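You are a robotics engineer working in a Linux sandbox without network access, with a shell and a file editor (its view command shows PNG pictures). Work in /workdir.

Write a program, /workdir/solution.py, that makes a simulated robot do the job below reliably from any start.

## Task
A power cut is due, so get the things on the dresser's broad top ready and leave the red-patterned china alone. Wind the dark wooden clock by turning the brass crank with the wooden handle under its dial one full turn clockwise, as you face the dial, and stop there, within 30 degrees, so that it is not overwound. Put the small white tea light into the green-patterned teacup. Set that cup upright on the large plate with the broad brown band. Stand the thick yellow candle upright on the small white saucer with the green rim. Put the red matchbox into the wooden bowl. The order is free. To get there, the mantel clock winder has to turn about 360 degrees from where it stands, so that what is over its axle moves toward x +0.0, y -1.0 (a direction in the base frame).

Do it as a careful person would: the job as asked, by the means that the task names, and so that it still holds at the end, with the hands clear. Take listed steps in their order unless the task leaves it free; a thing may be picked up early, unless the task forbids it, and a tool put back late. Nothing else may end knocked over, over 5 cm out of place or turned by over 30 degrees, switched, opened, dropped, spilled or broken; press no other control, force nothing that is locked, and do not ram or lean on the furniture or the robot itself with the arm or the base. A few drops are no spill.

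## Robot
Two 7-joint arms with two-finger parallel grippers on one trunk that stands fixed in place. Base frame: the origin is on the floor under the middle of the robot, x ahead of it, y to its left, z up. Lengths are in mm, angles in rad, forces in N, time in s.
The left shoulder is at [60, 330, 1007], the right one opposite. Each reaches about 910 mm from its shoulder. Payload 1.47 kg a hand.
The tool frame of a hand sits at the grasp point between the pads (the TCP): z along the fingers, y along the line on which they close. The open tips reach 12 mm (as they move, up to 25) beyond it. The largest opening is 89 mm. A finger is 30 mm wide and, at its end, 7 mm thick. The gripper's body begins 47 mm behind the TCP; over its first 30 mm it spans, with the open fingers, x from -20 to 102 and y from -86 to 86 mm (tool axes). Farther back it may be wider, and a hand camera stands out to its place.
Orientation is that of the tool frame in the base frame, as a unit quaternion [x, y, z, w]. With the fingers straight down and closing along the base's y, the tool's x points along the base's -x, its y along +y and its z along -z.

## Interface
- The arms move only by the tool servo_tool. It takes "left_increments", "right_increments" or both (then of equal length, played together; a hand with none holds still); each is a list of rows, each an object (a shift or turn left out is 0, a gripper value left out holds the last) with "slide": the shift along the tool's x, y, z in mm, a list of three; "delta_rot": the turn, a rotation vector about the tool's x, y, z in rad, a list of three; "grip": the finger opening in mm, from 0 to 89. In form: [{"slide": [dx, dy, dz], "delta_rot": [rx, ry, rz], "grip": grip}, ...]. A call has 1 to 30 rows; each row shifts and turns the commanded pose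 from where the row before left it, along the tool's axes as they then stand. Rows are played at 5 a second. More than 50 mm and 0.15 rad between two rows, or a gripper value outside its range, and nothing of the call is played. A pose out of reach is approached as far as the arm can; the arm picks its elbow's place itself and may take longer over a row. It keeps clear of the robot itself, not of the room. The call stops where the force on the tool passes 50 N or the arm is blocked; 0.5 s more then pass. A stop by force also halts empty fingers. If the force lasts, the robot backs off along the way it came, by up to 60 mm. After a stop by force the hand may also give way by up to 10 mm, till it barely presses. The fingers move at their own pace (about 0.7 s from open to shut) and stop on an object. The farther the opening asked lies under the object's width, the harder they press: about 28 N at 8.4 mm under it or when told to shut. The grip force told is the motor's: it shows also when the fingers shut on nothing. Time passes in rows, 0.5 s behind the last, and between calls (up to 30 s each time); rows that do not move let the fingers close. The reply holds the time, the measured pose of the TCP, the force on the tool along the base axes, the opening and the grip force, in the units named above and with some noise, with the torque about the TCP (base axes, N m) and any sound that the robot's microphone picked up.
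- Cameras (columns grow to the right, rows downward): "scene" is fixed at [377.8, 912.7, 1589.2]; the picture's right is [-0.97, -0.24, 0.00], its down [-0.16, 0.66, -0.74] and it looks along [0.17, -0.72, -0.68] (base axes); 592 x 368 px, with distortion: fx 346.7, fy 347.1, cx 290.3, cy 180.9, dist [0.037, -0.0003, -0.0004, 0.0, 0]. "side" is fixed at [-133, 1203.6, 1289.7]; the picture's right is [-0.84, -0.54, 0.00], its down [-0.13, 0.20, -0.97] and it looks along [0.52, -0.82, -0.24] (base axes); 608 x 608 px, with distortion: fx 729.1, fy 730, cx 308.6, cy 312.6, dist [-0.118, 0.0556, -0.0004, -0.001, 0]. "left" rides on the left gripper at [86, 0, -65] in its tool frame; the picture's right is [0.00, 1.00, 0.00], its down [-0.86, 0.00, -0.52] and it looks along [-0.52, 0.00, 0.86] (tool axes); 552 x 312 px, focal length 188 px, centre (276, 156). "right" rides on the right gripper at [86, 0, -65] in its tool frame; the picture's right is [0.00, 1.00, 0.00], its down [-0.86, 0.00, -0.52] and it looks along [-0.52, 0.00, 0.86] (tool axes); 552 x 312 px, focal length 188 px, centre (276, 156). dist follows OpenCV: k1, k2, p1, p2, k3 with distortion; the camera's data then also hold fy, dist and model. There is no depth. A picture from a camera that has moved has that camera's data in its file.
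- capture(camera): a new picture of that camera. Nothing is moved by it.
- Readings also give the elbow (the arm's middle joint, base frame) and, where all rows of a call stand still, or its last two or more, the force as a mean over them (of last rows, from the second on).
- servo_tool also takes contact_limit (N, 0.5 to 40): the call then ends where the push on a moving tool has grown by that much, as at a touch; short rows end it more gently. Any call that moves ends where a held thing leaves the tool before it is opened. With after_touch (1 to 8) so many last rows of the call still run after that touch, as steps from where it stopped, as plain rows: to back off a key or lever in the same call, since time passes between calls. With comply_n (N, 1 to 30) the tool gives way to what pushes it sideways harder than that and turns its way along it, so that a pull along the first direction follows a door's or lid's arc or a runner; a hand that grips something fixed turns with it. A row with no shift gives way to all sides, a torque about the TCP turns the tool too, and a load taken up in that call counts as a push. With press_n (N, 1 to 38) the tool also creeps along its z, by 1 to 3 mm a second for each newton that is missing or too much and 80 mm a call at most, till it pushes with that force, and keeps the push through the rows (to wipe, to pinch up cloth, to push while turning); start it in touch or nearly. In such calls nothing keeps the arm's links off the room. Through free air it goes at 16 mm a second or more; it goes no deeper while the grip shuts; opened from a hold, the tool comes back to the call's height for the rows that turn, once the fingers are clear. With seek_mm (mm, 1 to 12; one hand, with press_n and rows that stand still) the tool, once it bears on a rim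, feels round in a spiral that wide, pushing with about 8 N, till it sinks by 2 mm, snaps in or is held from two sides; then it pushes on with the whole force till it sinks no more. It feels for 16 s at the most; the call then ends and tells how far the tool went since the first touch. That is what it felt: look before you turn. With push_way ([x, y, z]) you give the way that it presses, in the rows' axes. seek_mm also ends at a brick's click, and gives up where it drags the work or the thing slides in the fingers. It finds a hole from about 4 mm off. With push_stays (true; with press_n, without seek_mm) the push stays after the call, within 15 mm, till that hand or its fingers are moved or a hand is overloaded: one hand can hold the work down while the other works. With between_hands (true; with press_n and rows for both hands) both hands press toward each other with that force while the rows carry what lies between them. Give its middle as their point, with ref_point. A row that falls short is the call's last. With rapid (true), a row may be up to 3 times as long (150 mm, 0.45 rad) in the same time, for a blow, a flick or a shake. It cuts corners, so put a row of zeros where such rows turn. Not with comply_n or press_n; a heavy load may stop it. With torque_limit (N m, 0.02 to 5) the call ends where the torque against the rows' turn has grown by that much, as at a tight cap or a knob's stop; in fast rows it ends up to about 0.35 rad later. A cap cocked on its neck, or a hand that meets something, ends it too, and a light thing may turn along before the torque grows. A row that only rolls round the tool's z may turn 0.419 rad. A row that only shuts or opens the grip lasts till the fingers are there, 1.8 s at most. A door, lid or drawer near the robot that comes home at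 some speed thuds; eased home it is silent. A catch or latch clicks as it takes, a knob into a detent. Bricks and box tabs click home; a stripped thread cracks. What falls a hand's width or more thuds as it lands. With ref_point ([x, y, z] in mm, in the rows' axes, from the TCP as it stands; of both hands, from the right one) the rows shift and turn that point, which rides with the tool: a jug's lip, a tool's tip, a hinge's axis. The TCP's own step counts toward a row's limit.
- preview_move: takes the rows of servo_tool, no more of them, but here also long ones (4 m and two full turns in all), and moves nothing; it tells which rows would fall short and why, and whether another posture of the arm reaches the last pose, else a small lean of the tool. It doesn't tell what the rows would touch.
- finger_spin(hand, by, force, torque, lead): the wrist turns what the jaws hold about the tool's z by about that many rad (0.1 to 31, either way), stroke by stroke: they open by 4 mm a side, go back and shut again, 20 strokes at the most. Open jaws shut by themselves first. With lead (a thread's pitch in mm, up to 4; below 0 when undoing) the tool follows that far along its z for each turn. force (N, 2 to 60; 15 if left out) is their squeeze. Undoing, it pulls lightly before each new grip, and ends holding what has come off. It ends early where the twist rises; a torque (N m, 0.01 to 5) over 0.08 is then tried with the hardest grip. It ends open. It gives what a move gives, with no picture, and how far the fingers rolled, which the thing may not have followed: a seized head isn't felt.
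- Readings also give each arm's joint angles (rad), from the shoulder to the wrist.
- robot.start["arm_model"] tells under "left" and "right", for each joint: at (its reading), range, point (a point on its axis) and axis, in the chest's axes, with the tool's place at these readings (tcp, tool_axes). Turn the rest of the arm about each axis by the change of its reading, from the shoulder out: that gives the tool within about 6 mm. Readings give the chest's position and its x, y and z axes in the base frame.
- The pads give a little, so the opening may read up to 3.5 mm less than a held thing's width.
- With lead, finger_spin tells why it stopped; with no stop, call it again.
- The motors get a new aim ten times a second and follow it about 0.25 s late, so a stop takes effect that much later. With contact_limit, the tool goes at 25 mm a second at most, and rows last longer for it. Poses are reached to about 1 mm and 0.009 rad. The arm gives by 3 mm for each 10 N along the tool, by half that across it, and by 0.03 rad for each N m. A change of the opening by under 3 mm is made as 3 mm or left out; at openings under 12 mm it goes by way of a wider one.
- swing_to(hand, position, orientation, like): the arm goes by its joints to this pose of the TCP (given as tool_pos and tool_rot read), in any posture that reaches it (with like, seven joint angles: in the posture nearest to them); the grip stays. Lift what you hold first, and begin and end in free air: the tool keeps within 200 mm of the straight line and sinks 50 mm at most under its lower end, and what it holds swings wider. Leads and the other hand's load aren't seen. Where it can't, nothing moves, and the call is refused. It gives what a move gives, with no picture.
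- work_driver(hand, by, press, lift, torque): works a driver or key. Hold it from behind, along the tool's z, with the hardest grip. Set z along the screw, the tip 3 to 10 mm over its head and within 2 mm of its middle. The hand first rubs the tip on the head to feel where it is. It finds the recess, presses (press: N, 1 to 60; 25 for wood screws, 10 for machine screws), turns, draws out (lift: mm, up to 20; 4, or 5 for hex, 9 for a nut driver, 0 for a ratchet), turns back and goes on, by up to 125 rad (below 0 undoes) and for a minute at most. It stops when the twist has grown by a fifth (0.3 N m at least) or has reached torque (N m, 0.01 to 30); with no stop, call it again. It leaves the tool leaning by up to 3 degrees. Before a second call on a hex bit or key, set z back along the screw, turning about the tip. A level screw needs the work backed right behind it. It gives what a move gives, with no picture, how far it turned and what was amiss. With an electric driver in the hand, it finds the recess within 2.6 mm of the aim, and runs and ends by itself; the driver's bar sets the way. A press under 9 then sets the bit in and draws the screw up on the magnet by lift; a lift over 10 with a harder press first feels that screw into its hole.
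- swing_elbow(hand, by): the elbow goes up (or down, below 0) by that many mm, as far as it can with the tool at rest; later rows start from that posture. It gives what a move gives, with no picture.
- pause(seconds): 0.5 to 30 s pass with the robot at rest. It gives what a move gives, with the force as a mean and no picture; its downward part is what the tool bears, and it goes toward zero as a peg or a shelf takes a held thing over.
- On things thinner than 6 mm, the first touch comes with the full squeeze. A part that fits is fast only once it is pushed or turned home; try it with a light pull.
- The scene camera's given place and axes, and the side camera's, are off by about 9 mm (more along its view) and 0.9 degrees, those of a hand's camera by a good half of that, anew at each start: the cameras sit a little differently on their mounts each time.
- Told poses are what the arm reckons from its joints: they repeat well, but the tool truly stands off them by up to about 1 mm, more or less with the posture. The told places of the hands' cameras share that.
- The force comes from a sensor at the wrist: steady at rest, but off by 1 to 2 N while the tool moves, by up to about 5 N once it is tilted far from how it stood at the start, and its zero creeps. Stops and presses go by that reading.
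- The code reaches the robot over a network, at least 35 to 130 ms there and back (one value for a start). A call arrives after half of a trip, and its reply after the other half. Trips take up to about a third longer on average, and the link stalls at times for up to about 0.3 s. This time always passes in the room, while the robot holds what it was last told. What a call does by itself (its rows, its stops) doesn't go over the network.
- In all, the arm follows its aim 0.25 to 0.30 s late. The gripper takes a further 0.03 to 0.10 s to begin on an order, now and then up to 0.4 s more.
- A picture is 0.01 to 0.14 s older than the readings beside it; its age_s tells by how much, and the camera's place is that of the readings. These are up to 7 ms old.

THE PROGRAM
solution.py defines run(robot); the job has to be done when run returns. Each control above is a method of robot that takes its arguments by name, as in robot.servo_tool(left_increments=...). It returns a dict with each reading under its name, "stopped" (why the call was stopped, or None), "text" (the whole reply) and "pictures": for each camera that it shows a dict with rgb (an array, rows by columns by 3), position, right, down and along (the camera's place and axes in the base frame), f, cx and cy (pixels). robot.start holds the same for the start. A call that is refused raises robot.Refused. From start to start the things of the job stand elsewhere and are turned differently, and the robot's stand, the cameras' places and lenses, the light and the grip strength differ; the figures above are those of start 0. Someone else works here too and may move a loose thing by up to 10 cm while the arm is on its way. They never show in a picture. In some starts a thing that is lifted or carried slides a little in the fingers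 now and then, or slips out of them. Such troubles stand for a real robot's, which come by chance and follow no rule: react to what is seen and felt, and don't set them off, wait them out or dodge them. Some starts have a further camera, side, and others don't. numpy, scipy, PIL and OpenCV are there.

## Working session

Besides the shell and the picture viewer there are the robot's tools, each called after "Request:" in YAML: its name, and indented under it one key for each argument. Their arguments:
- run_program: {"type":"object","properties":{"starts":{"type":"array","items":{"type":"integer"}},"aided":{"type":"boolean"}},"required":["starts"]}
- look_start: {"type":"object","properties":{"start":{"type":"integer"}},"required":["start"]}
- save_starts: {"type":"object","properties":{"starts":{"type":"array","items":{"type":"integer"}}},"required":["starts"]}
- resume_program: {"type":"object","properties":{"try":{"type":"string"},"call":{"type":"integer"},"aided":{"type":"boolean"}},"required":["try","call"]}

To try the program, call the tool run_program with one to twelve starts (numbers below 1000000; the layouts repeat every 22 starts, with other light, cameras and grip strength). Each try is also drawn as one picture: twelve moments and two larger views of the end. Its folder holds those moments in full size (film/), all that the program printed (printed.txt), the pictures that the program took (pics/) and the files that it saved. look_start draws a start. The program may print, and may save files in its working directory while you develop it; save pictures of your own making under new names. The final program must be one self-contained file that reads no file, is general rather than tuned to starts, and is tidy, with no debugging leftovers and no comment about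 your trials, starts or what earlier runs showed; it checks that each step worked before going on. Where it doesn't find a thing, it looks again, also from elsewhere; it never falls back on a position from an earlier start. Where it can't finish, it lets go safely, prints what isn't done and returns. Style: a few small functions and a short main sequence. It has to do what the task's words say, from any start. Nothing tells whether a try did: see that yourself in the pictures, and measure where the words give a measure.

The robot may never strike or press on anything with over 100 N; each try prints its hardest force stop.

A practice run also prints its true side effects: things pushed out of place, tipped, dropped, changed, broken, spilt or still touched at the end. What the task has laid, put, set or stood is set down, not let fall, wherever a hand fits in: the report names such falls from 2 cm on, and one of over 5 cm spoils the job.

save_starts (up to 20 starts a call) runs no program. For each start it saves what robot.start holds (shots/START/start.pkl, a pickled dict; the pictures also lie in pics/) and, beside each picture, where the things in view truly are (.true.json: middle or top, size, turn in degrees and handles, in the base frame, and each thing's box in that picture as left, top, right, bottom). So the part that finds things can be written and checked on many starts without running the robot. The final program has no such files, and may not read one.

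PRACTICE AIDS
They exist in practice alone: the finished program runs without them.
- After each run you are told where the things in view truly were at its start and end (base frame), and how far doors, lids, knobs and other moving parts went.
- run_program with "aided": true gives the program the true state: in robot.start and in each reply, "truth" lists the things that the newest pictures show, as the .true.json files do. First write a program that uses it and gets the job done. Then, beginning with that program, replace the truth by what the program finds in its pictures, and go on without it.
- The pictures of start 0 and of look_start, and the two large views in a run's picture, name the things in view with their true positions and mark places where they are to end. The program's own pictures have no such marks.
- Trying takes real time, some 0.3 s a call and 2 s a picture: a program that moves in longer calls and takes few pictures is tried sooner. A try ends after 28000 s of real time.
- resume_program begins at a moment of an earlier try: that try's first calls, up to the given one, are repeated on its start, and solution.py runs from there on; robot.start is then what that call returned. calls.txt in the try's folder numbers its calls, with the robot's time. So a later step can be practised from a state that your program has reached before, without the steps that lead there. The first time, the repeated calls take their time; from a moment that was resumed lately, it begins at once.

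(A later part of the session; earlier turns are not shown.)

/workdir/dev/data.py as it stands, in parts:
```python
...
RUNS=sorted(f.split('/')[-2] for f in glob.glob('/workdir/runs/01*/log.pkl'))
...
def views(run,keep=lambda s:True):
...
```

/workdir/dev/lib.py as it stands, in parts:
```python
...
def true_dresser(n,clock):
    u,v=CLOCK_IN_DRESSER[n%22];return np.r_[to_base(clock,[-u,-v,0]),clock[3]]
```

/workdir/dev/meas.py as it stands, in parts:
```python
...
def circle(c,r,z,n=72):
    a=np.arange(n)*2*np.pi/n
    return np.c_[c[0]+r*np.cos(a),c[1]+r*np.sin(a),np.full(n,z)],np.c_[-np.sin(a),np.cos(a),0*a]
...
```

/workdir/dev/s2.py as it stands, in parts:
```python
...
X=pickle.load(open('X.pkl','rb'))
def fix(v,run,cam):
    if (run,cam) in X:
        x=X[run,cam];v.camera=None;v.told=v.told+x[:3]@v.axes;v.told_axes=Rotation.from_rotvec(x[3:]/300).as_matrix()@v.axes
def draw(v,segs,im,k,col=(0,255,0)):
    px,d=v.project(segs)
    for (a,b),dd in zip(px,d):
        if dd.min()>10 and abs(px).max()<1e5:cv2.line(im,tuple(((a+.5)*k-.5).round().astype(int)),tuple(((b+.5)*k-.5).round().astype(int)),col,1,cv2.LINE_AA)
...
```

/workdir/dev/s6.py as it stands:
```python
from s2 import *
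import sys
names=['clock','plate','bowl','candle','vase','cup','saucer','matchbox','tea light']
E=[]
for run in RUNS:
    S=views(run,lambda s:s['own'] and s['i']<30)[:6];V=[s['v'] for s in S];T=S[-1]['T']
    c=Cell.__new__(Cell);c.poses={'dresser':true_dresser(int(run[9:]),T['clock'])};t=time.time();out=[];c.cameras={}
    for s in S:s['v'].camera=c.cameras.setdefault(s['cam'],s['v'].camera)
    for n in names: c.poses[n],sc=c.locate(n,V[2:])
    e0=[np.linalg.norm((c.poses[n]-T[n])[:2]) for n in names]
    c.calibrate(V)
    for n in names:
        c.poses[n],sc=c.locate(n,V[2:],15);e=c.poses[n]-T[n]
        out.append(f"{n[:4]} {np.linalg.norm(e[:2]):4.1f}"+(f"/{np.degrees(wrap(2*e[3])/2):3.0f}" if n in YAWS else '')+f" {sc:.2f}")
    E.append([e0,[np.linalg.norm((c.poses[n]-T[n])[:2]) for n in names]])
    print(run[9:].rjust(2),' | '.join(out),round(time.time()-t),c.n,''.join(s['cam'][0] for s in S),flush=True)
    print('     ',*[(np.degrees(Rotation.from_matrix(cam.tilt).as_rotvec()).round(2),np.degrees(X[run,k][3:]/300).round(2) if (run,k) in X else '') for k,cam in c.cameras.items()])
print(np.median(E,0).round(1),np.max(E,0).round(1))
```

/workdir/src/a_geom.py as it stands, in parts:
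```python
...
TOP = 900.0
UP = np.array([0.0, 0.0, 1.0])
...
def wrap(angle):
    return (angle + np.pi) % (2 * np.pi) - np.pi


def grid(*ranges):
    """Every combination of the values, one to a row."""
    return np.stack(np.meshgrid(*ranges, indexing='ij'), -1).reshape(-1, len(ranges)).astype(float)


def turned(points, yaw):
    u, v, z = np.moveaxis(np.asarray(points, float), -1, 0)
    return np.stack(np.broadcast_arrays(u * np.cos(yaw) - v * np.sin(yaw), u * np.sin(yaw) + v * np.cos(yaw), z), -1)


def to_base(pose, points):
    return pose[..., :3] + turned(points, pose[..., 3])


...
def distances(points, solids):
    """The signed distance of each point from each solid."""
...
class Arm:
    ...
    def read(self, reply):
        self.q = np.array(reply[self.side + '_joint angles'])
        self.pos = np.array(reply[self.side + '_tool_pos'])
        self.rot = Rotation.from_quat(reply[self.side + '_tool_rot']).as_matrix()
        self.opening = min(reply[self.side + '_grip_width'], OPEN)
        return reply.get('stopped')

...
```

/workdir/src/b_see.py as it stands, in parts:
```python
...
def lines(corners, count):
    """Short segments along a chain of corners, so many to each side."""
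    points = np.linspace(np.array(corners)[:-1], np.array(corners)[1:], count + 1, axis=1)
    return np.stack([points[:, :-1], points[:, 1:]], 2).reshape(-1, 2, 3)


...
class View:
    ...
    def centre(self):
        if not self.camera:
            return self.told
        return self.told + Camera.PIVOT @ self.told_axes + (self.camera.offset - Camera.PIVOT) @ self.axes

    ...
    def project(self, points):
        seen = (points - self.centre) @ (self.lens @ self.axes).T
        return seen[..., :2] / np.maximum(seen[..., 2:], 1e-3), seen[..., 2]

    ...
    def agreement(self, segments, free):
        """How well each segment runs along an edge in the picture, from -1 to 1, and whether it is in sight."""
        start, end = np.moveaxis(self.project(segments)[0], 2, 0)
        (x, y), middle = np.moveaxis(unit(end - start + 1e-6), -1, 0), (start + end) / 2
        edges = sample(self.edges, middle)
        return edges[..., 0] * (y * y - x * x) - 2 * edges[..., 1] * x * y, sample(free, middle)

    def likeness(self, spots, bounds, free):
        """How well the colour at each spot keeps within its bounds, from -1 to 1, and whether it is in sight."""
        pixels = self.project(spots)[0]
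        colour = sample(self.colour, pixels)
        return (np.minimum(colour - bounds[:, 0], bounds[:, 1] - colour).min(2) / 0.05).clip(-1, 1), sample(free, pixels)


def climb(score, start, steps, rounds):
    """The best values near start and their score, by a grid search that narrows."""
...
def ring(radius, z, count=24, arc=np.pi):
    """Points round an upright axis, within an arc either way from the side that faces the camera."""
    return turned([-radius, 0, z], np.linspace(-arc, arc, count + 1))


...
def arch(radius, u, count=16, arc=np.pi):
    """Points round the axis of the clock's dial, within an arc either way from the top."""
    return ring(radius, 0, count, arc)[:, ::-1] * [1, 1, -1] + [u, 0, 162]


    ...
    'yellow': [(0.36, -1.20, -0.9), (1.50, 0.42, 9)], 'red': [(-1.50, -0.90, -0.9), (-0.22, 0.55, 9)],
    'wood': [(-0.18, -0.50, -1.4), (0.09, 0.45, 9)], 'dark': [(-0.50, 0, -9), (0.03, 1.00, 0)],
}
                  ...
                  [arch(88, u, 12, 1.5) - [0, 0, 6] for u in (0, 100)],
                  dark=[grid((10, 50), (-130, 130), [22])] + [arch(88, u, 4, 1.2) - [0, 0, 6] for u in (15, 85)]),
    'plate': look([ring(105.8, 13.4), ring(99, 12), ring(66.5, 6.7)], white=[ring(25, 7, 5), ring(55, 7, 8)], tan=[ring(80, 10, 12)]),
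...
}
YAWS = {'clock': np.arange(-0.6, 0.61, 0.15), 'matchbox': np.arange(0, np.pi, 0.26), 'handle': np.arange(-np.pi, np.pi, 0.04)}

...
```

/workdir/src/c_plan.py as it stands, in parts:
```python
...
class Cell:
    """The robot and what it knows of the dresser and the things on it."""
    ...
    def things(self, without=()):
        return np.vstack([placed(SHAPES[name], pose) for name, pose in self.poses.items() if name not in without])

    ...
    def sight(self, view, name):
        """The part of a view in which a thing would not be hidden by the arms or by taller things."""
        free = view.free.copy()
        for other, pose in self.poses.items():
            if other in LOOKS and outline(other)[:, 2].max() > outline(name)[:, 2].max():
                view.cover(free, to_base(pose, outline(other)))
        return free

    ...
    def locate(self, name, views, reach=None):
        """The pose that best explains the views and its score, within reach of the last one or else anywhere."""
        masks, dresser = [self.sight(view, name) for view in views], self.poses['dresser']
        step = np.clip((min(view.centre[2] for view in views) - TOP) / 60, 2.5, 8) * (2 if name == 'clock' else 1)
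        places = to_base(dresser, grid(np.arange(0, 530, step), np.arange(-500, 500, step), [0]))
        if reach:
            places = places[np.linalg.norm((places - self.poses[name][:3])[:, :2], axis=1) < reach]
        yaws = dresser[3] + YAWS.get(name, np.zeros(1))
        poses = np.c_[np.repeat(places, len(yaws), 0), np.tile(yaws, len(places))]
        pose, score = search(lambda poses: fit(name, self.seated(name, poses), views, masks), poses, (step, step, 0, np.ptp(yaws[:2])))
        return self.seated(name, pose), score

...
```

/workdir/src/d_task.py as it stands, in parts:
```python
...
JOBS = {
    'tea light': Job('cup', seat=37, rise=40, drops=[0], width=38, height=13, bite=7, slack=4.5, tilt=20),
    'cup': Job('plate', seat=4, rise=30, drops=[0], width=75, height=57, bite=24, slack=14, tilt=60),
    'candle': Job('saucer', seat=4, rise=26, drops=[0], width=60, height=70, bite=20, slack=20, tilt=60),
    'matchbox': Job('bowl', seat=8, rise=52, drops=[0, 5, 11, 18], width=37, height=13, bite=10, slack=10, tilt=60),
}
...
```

View /tmp/a.png

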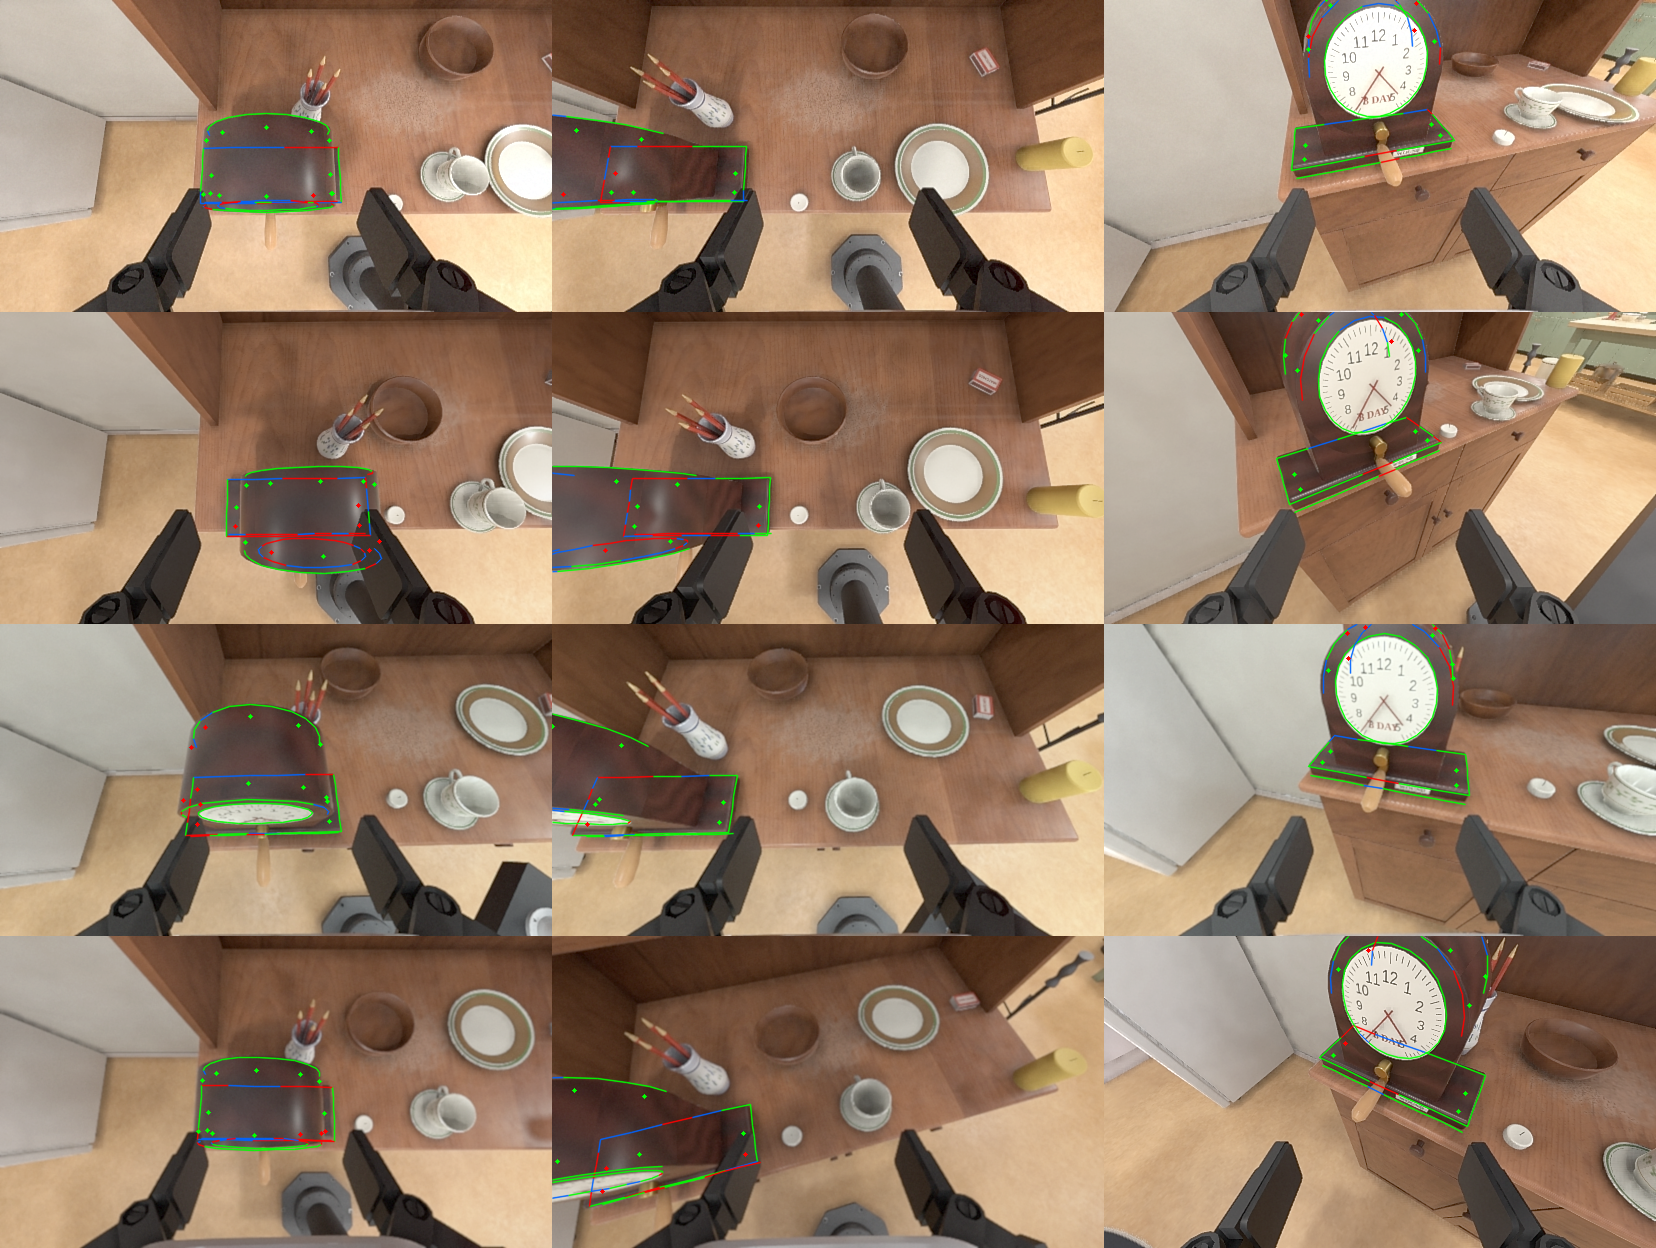

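```bash
cd /workdir; python - <<'E'
s=open('src/b_see.py').read()
s=s.replace("""dark=[grid((10, 50), (-130, 130), [22])] + [arch(88, u, 4, 1.2) - [0, 0, 6] for u in (15, 85)]),""",
"""dark=[grid(range(5, 100, 15), (-135, -115, 115, 135), [22])] + [arch(80, u, 10, 1.5) for u in range(10, 100, 20)]),""")
s=s.replace("'dark': [(-0.50, 0, -9), (0.03, 1.00, 0)]","'dark': [(-0.50, 0.05, -9), (0.08, 1.00, 0.1)]")
s=s.replace("np.arange(-0.6, 0.61, 0.15)","np.arange(-0.5, 0.51, 0.1)")
open('src/b_see.py','w').write(s)
s=open('src/c_plan.py').read()
s=s.replace("""        step = np.clip((min(view.centre[2] for view in views) - TOP) / 60, 2.5, 8) * (2 if name == 'clock' else 1)
        places = to_base(dresser, grid(np.arange(0, 530, step), np.arange(-500, 500, step), [0]))
        if reach:
            places = places[np.linalg.norm((places - self.poses[name][:3])[:, :2], axis=1) < reach]
""","""        step = np.clip((min(view.centre[2] for view in views) - TOP) / 60, 3, 7) * (2 if name == 'clock' and not reach else 1)
        places = to_base(dresser, grid(np.arange(0, 530, step), np.arange(-500, 500, step), [0]))
        if reach:
            places = places[np.linalg.norm((places - self.poses[name][:3])[:, :2], axis=1) < reach]
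        elif name in ('vase', 'saucer', 'cup'):
            pass
        if name == 'vase':
            places = places[distances(places + 20 * UP, self.things([name])).min(1) > 12]
""")
open('src/c_plan.py','w').write(s)
E
cd dev; sed -i "s/names=\['clock','plate','bowl','candle','vase','cup','saucer','matchbox','tea light'\]/names=['clock','plate','bowl','candle','cup','saucer','vase','matchbox','tea light']/; /print('     ',/d" s6.py
sed -i "s/c.locate(n,V\[2:\],15)/c.locate(n,V[2:],25)/" s6.py
cat > s8.py <<'E'
from s2 import *
import sys
X2={}
R={}
for run in RUNS:
    for s in views(run,lambda s:s['own'] and s['i']>27):
        v=s['v'];T=s['T']
        if (run,s['cam']) in X:v.camera.tilt=Rotation.from_rotvec(X[run,s['cam']][3:]/300).as_matrix()
        for n in sys.argv[1:]:
            goal=JOBS[s['held']].goal if s['held'] else None
            d=np.linalg.norm(T[n][:3]+[0,0,20]-s['own'].pos)
            if not(n==goal and d<110 or not s['held'] and n in JOBS and 45<d<130 and abs(np.cross(T[n][:3]+[0,0,30]-s['own'].pos,s['own'].rot[:,2])).max()<45):continue
            if n=='tea light' and T[n][2]>905:continue
            c=Cell.__new__(Cell);c.poses={k:p for k,p in T.items() if k!='crank' and k!=s['held']};c.poses['dresser']=true_dresser(int(run[9:]),T['clock'])
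            t=time.time();p,sc=c.locate(n,[v],110);e=p-T[n];ef=turned(e[:3],-np.arctan2(*(p[:2]-v.centre[:2])[::-1]))
            R.setdefault((n,bool(s['held'])),[]).append([*ef,sc,time.time()-t,np.degrees(wrap(2*e[3])/2) if n in YAWS else 0])
            if np.linalg.norm(e[:2])>4 or sc<.9:print(run,s['i'],n,s['held'],ef.round(1),round(sc,2),round(d))
for k,r in R.items():
    r=np.array(r);print(k,len(r),'med',np.median(r,0).round(2),'mad',(1.48*np.median(abs(r-np.median(r,0)),0)).round(2),'min',r[:,3].min().round(2))
E
(python s6.py > /tmp/o6 &) ; python s8.py 'tea light' cup candle saucer plate bowl matchbox; sleep 100; cat /tmp/o6
```

```text
010_start0 35 cup tea light [-26.8   2.5   0. ] 1.43 88
010_start0 38 cup tea light [-27.6   5.1   0. ] 1.15 47
010_start0 96 matchbox None [ 63.7 -29.3  -8. ] 0.28 87
010_start12 36 cup tea light [-28.2   1.5   0. ] 1.34 87
010_start12 72 matchbox None [-6.3 -3.3  0. ] 1.5 126
010_start12 96 matchbox None [-49.5  -3.5   0. ] 0.16 88
010_start13 34 cup tea light [-27.2   2.4   0. ] 1.44 86
010_start13 37 cup tea light [-26.1   8.4   0. ] 1.07 48
010_start13 53 bowl matchbox [-7.1  3.9  0. ] 1.16 69
010_start13 56 bowl matchbox [ 4.8 31.3  0. ] 1.04 17
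010_start13 59 matchbox None [61.8 12.  -8. ] 0.3 80
010_start13 64 cup None [-3.8  2.6  0. ] 1.38 65
010_start14 124 bowl matchbox [-0.1  5.   0. ] 1.12 27
010_start14 127 matchbox None [-47.9  15.8   0. ] 0.27 88
010_start15 38 cup tea light [-29.9   0.    0. ] 1.38 88
010_start15 41 cup tea light [61.3 78.9 -4. ] 1.11 48
010_start15 45 cup None [-3.9  1.1  0. ] 1.48 118
010_start15 69 bowl matchbox [4.4 1.5 0. ] 1.14 23
010_start15 72 matchbox None [ 64.5 -29.   -8. ] 0.25 86
010_start16 72 matchbox None [78.  10.1 -8. ] 0.32 95
010_start17 34 cup tea light [-27.3   0.6   0. ] 1.41 87
010_start17 37 cup tea light [82.4 -9.5 -4. ] 1.15 46
010_start17 61 bowl matchbox [18.5 -1.7  0. ] 1.09 22
010_start17 64 matchbox None [63.  14.3 -8. ] 0.32 85
010_start17 80 plate cup [-1.9 -0.7  0. ] 0.67 36
010_start18 31 cup tea light [-28.9   0.1   0. ] 1.39 87
010_start18 34 cup tea light [-28.7   3.8   0. ] 1.16 47
010_start18 62 matchbox None [-40.9 -29.7   0. ] 0.23 87
010_start19 39 cup tea light [-28.6   0.9   0. ] 1.36 87
010_start19 86 matchbox None [54.9 -7.8  0. ] 0.26 89
010_start19 104 tea light None [32.8 26.3 -5. ] 0.91 96
010_start19 107 tea light None [ 19. -24.  -5.] 1.08 89
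010_start19 109 tea light None [34.6 -3.  -5. ] 1.06 56
010_start19 129 candle None [-4.7 -0.5  0. ] 1.4 110
010_start19 140 saucer candle [30.2  6.3  0. ] 0.65 80
010_start19 143 saucer candle [10.4  7.4  0. ] 0.72 55
010_start20 34 cup tea light [-29.6  -0.5   0. ] 1.38 88
010_start20 37 cup tea light [75.1 -2.8 -4. ] 1.21 47
010_start20 56 bowl matchbox [  7.6 -24.3   0. ] 1.04 72
010_start20 59 bowl matchbox [ -5.7 -19.5   0. ] 1.02 21
010_start20 62 matchbox None [70.8 -4.8 -8. ] 0.29 83
010_start8 36 cup tea light [-27.6   3.6   0. ] 1.34 87
010_start8 79 matchbox None [ 54.7 -42.5  -8. ] 0.26 90
010_start9 64 matchbox None [53.1 -8.2  0. ] 0.27 89
('tea light', False) 29 med [-1.63  0.08  0.    1.31  0.03  0.  ] mad [0.99 0.66 0.   0.09 0.   0.  ] min 0.91
('cup', True) 22 med [-26.43   0.8    0.     1.31   0.04   0.  ] mad [4.87 1.85 0.   0.14 0.   0.  ] min 0.91
('cup', False) 50 med [-0.91  0.58  0.    1.48  0.04  0.  ] mad [1.2  1.68 0.   0.05 0.   0.  ] min 1.35
('matchbox', False) 48 med [ 0.23 -0.35  0.    1.5   0.51  0.11] mad [1.66 1.43 0.   0.06 0.05 0.67] min 0.16
('bowl', True) 24 med [ 0.03 -0.08  0.    1.23  0.05  0.  ] mad [2.46 2.46 0.   0.15 0.01 0.  ] min 1.02
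('plate', True) 24 med [-1.23  0.55  0.    1.19  0.09  0.  ] mad [0.8  1.79 0.   0.18 0.   0.  ] min 0.67
('candle', False) 48 med [-0.9   0.24  0.    1.43  0.04  0.  ] mad [1.5  0.91 0.   0.07 0.01 0.  ] min 1.31
('saucer', True) 24 med [-0.92  0.14  0.    1.42  0.06  0.  ] mad [0.47 1.47 0.   0.03 0.   0.  ] min 0.65
 0 cloc  4.9/  3 1.00 | plat  0.9 1.52 | bowl  1.6 1.33 | cand  0.8 1.45 | cup  2.2 1.43 | sauc  3.3 1.20 | vase  3.0 1.09 | matc  0.7/ -1 0.83 | tea   1.6 1.42 32 31 rlllll
12 cloc  2.1/  1 0.83 | plat  1.2 1.51 | bowl  1.6 1.29 | cand  1.8 1.39 | cup  2.1 1.38 | sauc  7.6 1.21 | vase  4.4 1.21 | matc  0.2/ -1 1.00 | tea   2.3 1.57 24 31 rlllrr
13 cloc  2.5/ -0 0.92 | plat  1.6 1.59 | bowl  1.0 1.26 | cand  3.0 1.45 | cup  3.1 1.47 | sauc  4.6 1.22 | vase  1.4 1.39 | matc  1.4/  0 1.03 | tea   0.7 1.41 31 29 rlllll
14 cloc  1.0/ -0 1.03 | plat  1.9 1.56 | bowl  2.0 1.32 | cand  0.9 1.52 | cup  3.0 1.48 | sauc  3.2 1.18 | vase  3.3 1.12 | matc  1.8/ -1 1.09 | tea   2.6 1.36 30 31 rlllrl
```

```bash
cd /workdir/dev; cat > s9.py <<'E'
from s2 import *
import sys
def show(cases,cols=3,gain=.7):
  out=[]
  for run,i,n in cases:
    run='010_start%d'%run;s=views(run,lambda s:s['own'] and s['i']==i)[0];v=s['v'];T=s['T']
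    if (run,s['cam']) in X:v.camera.tilt=Rotation.from_rotvec(X[run,s['cam']][3:]/300).as_matrix()
    c=Cell.__new__(Cell);c.poses={k:p for k,p in T.items() if k!='crank' and k!=s['held']};c.poses['dresser']=true_dresser(int(run[9:]),T['clock'])
    m=c.sight(v,n);p=T[n].copy();print(run,i,n,fit(n,p[None],[v],[m]).round(2),climb(lambda p:fit(n,p,[v],[m]),p,(1,1,0,0),3)[1].round(2))
    if n not in YAWS:p[3]=np.arctan2(*(p[:2]-v.centre[:2])[::-1])
    im=(255*(v.rgb/255)**gain*(.6+.4*m[...,None])).astype(np.uint8);sg=to_base(p,LOOKS[n][0]);a,f=v.agreement(sg[None],m)
    for g,aa in zip(sg,a[0]):draw(v,np.array([[g[0]*.7+g[1]*.3,g[0]*.3+g[1]*.7]]),im,1,(0,255,0) if aa>.3 else (255,0,0) if aa<-.1 else (0,100,255))
    sp=to_base(p,LOOKS[n][1]);l,f=v.likeness(sp[None],LOOKS[n][2],m)
    for q,ll in zip(v.project(sp)[0],l[0]):
        if abs(q).max()<1e4:cv2.circle(im,tuple(q.round().astype(int)),1,(0,255,0) if ll>0 else (255,0,0),-1)
    out.append(im)
  cv2.imwrite('/tmp/a.png',np.vstack([np.hstack(out[i:i+cols]) for i in range(0,len(out),cols)])[...,::-1])
if __name__=='__main__':show([(20,56,'bowl'),(13,53,'bowl'),(17,61,'bowl'),(19,140,'saucer'),(17,80,'plate'),(20,34,'cup')])
E
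python s9.py; cat /tmp/o6 | tail -10
```

```text
010_start20 56 bowl [0.81] 0.99
010_start13 53 bowl [0.74] 0.98
010_start17 61 bowl [0.6] 0.81
010_start19 140 saucer [0.] 0.0
010_start17 80 plate [0.58] 0.67
010_start20 34 cup [1.16] 1.27
 0 cloc  4.9/  3 1.00 | plat  0.9 1.52 | bowl  1.6 1.33 | cand  0.8 1.45 | cup  2.2 1.43 | sauc  3.3 1.20 | vase  3.0 1.09 | matc  0.7/ -1 0.83 | tea   1.6 1.42 32 31 rlllll
12 cloc  2.1/  1 0.83 | plat  1.2 1.51 | bowl  1.6 1.29 | cand  1.8 1.39 | cup  2.1 1.38 | sauc  7.6 1.21 | vase  4.4 1.21 | matc  0.2/ -1 1.00 | tea   2.3 1.57 24 31 rlllrr
13 cloc  2.5/ -0 0.92 | plat  1.6 1.59 | bowl  1.0 1.26 | cand  3.0 1.45 | cup  3.1 1.47 | sauc  4.6 1.22 | vase  1.4 1.39 | matc  1.4/  0 1.03 | tea   0.7 1.41 31 29 rlllll
14 cloc  1.0/ -0 1.03 | plat  1.9 1.56 | bowl  2.0 1.32 | cand  0.9 1.52 | cup  3.0 1.48 | sauc  3.2 1.18 | vase  3.3 1.12 | matc  1.8/ -1 1.09 | tea   2.6 1.36 30 31 rlllrl
15 cloc  0.7/ -1 0.88 | plat  0.6 1.51 | bowl  1.5 1.36 | cand  0.7 1.44 | cup  4.5 1.40 | sauc 10.3 1.01 | vase  2.4 1.22 | matc  0.9/ -0 1.11 | tea   1.1 1.50 32 27 rlllrl
```

View /tmp/a.png

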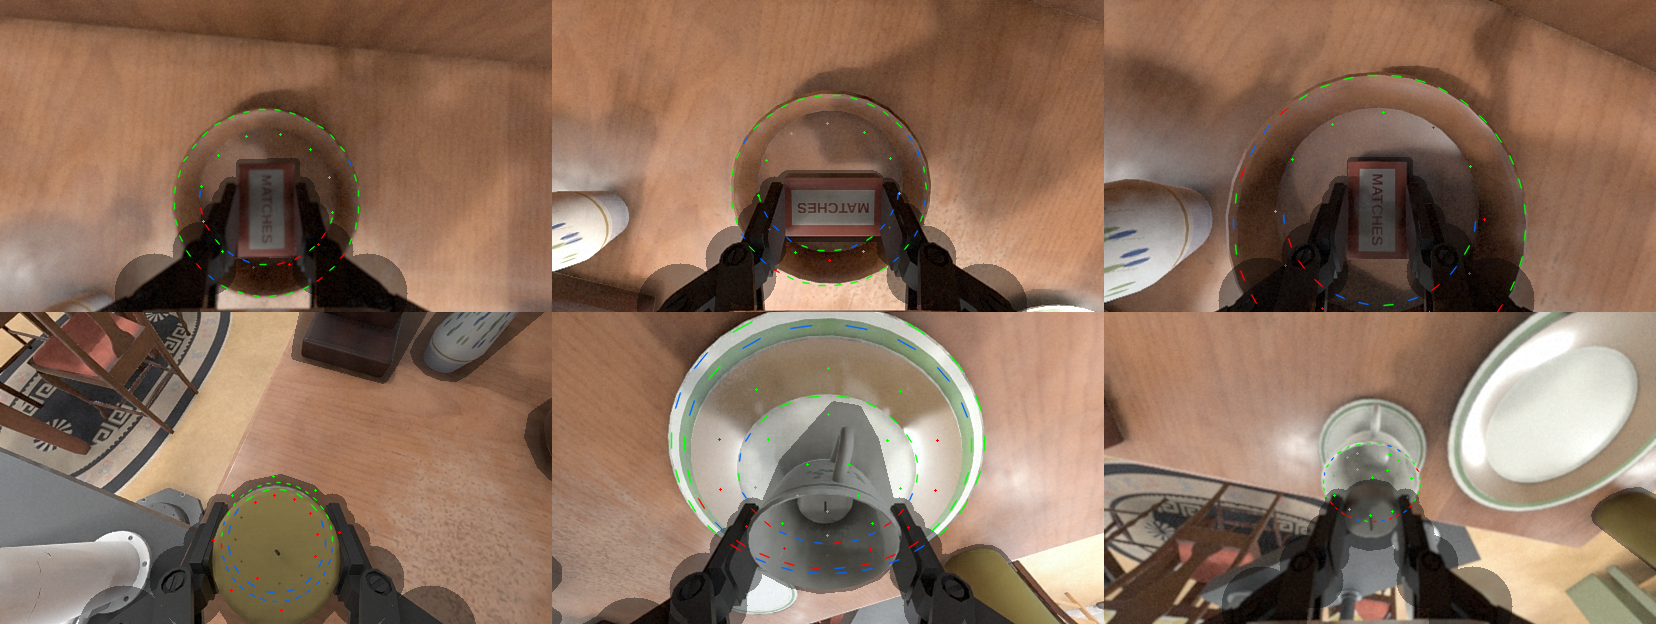

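```bash
cd /workdir; pkill -f s6.py; grep -h "moved" runs/0{08,09,10}*/printed.txt | cut -c1-70; cd dev; cat > f7.py <<'E'
from s2 import *
from scipy.optimize import minimize
import sys
# ring profiles: agreement against radius at given heights, close views
P={'bowl':[(47.5,range(66,81)),(8,range(58,74)),(12,range(58,74))],'saucer':[(7,np.arange(44,59,1))],'cup':[(56.5,np.arange(34,43,.75))],'tea light':[(15,np.arange(15,22,.5)),(13,np.arange(15,22,.5))],'candle':[(89,np.arange(26,33,.5))],'vase':[(126,range(18,32)),(0,range(22,38))]}
A={}
for run in RUNS:
    for s in views(run,lambda s:s['own'] and s['i']>0):
        v=s['v'];fix(v,run,s['cam']);T=s['T'];c=Cell.__new__(Cell);c.poses={k:p for k,p in T.items() if k!='crank' and k!=s['held']}
        for n in P:
            if n==s['held'] or n not in T or np.linalg.norm(T[n][:3]-v.centre)>(450 if n=='vase' else 280):continue
            m=c.sight(v,n)
            for j,(z,rs) in enumerate(P[n]):
                a,f=v.agreement(np.array([lines(ring(r,z,32),1)+T[n][:3] for r in rs]),m);A[n,j]=A.get((n,j),0)+np.array([(a*f).sum(1),f.sum(1)])
for (n,j),a in A.items():print(n,P[n][j][0],' '.join(f'{r:g}:{x:.2f}' for r,x in zip(P[n][j][1],a[0]/a[1])))
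E
python f7.py
```

```text
   moved candle [ 50. -49.   0.   0.] 84
   moved matchbox [  9.  -66.    0.   -0.1] 53
matchbox: the right arm refused a move: it found no way there; nothing
   moved candle [ 39. -41.   0.   0.] 88
   moved matchbox [12.1 11.3 -0.1 -0.4] 68
   moved matchbox [28. 59.  0.  0.] 72
   moved matchbox [ 9. 19.  0.  0.] 75
   moved tea light [ 38. -67.   0.   0.] 30
saucer 7 44:0.06 45:0.14 46:0.30 47:0.27 48:0.30 49:0.53 50:0.74 51:0.64 52:0.56 53:0.72 54:0.67 55:0.70 56:0.81 57:0.77 58:0.59
cup 56.5 34:0.34 34.75:0.36 35.5:0.39 36.25:0.44 37:0.51 37.75:0.59 38.5:0.62 39.25:0.61 40:0.54 40.75:0.42 41.5:0.29 42.25:0.19
tea light 15 15:0.26 15.5:0.36 16:0.46 16.5:0.55 17:0.62 17.5:0.67 18:0.70 18.5:0.71 19:0.69 19.5:0.65 20:0.57 20.5:0.48 21:0.38 21.5:0.31
tea light 13 15:0.22 15.5:0.31 16:0.38 16.5:0.45 17:0.51 17.5:0.57 18:0.63 18.5:0.67 19:0.71 19.5:0.72 20:0.69 20.5:0.63 21:0.54 21.5:0.44
vase 126 18:-0.02 19:-0.01 20:-0.02 21:-0.02 22:-0.02 23:-0.02 24:-0.01 25:-0.01 26:-0.01 27:-0.02 28:-0.02 29:-0.02 30:-0.02 31:-0.03
vase 0 22:0.10 23:0.13 24:0.17 25:0.19 26:0.19 27:0.17 28:0.14 29:0.11 30:0.10 31:0.09 32:0.09 33:0.08 34:0.07 35:0.06 36:0.07 37:0.06
bowl 47.5 66:0.22 67:0.22 68:0.23 69:0.25 70:0.31 71:0.33 72:0.32 73:0.39 74:0.58 75:0.69 76:0.64 77:0.50 78:0.31 79:0.17 80:0.13
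bowl 8 58:0.06 59:0.07 60:0.08 61:0.09 62:0.10 63:0.12 64:0.15 65:0.16 66:0.16 67:0.16 68:0.20 69:0.26 70:0.32 71:0.38 72:0.38 73:0.32
bowl 12 58:0.07 59:0.08 60:0.07 61:0.09 62:0.09 63:0.12 64:0.14 65:0.15 66:0.16 67:0.23 68:0.32 69:0.42 70:0.44 71:0.39 72:0.28 73:0.23
candle 89 26:0.32 26.5:0.41 27:0.48 27.5:0.54 28:0.57 28.5:0.60 29:0.61 29.5:0.60 30:0.55 30.5:0.48 31:0.39 31.5:0.28 32:0.19 32.5:0.11
```

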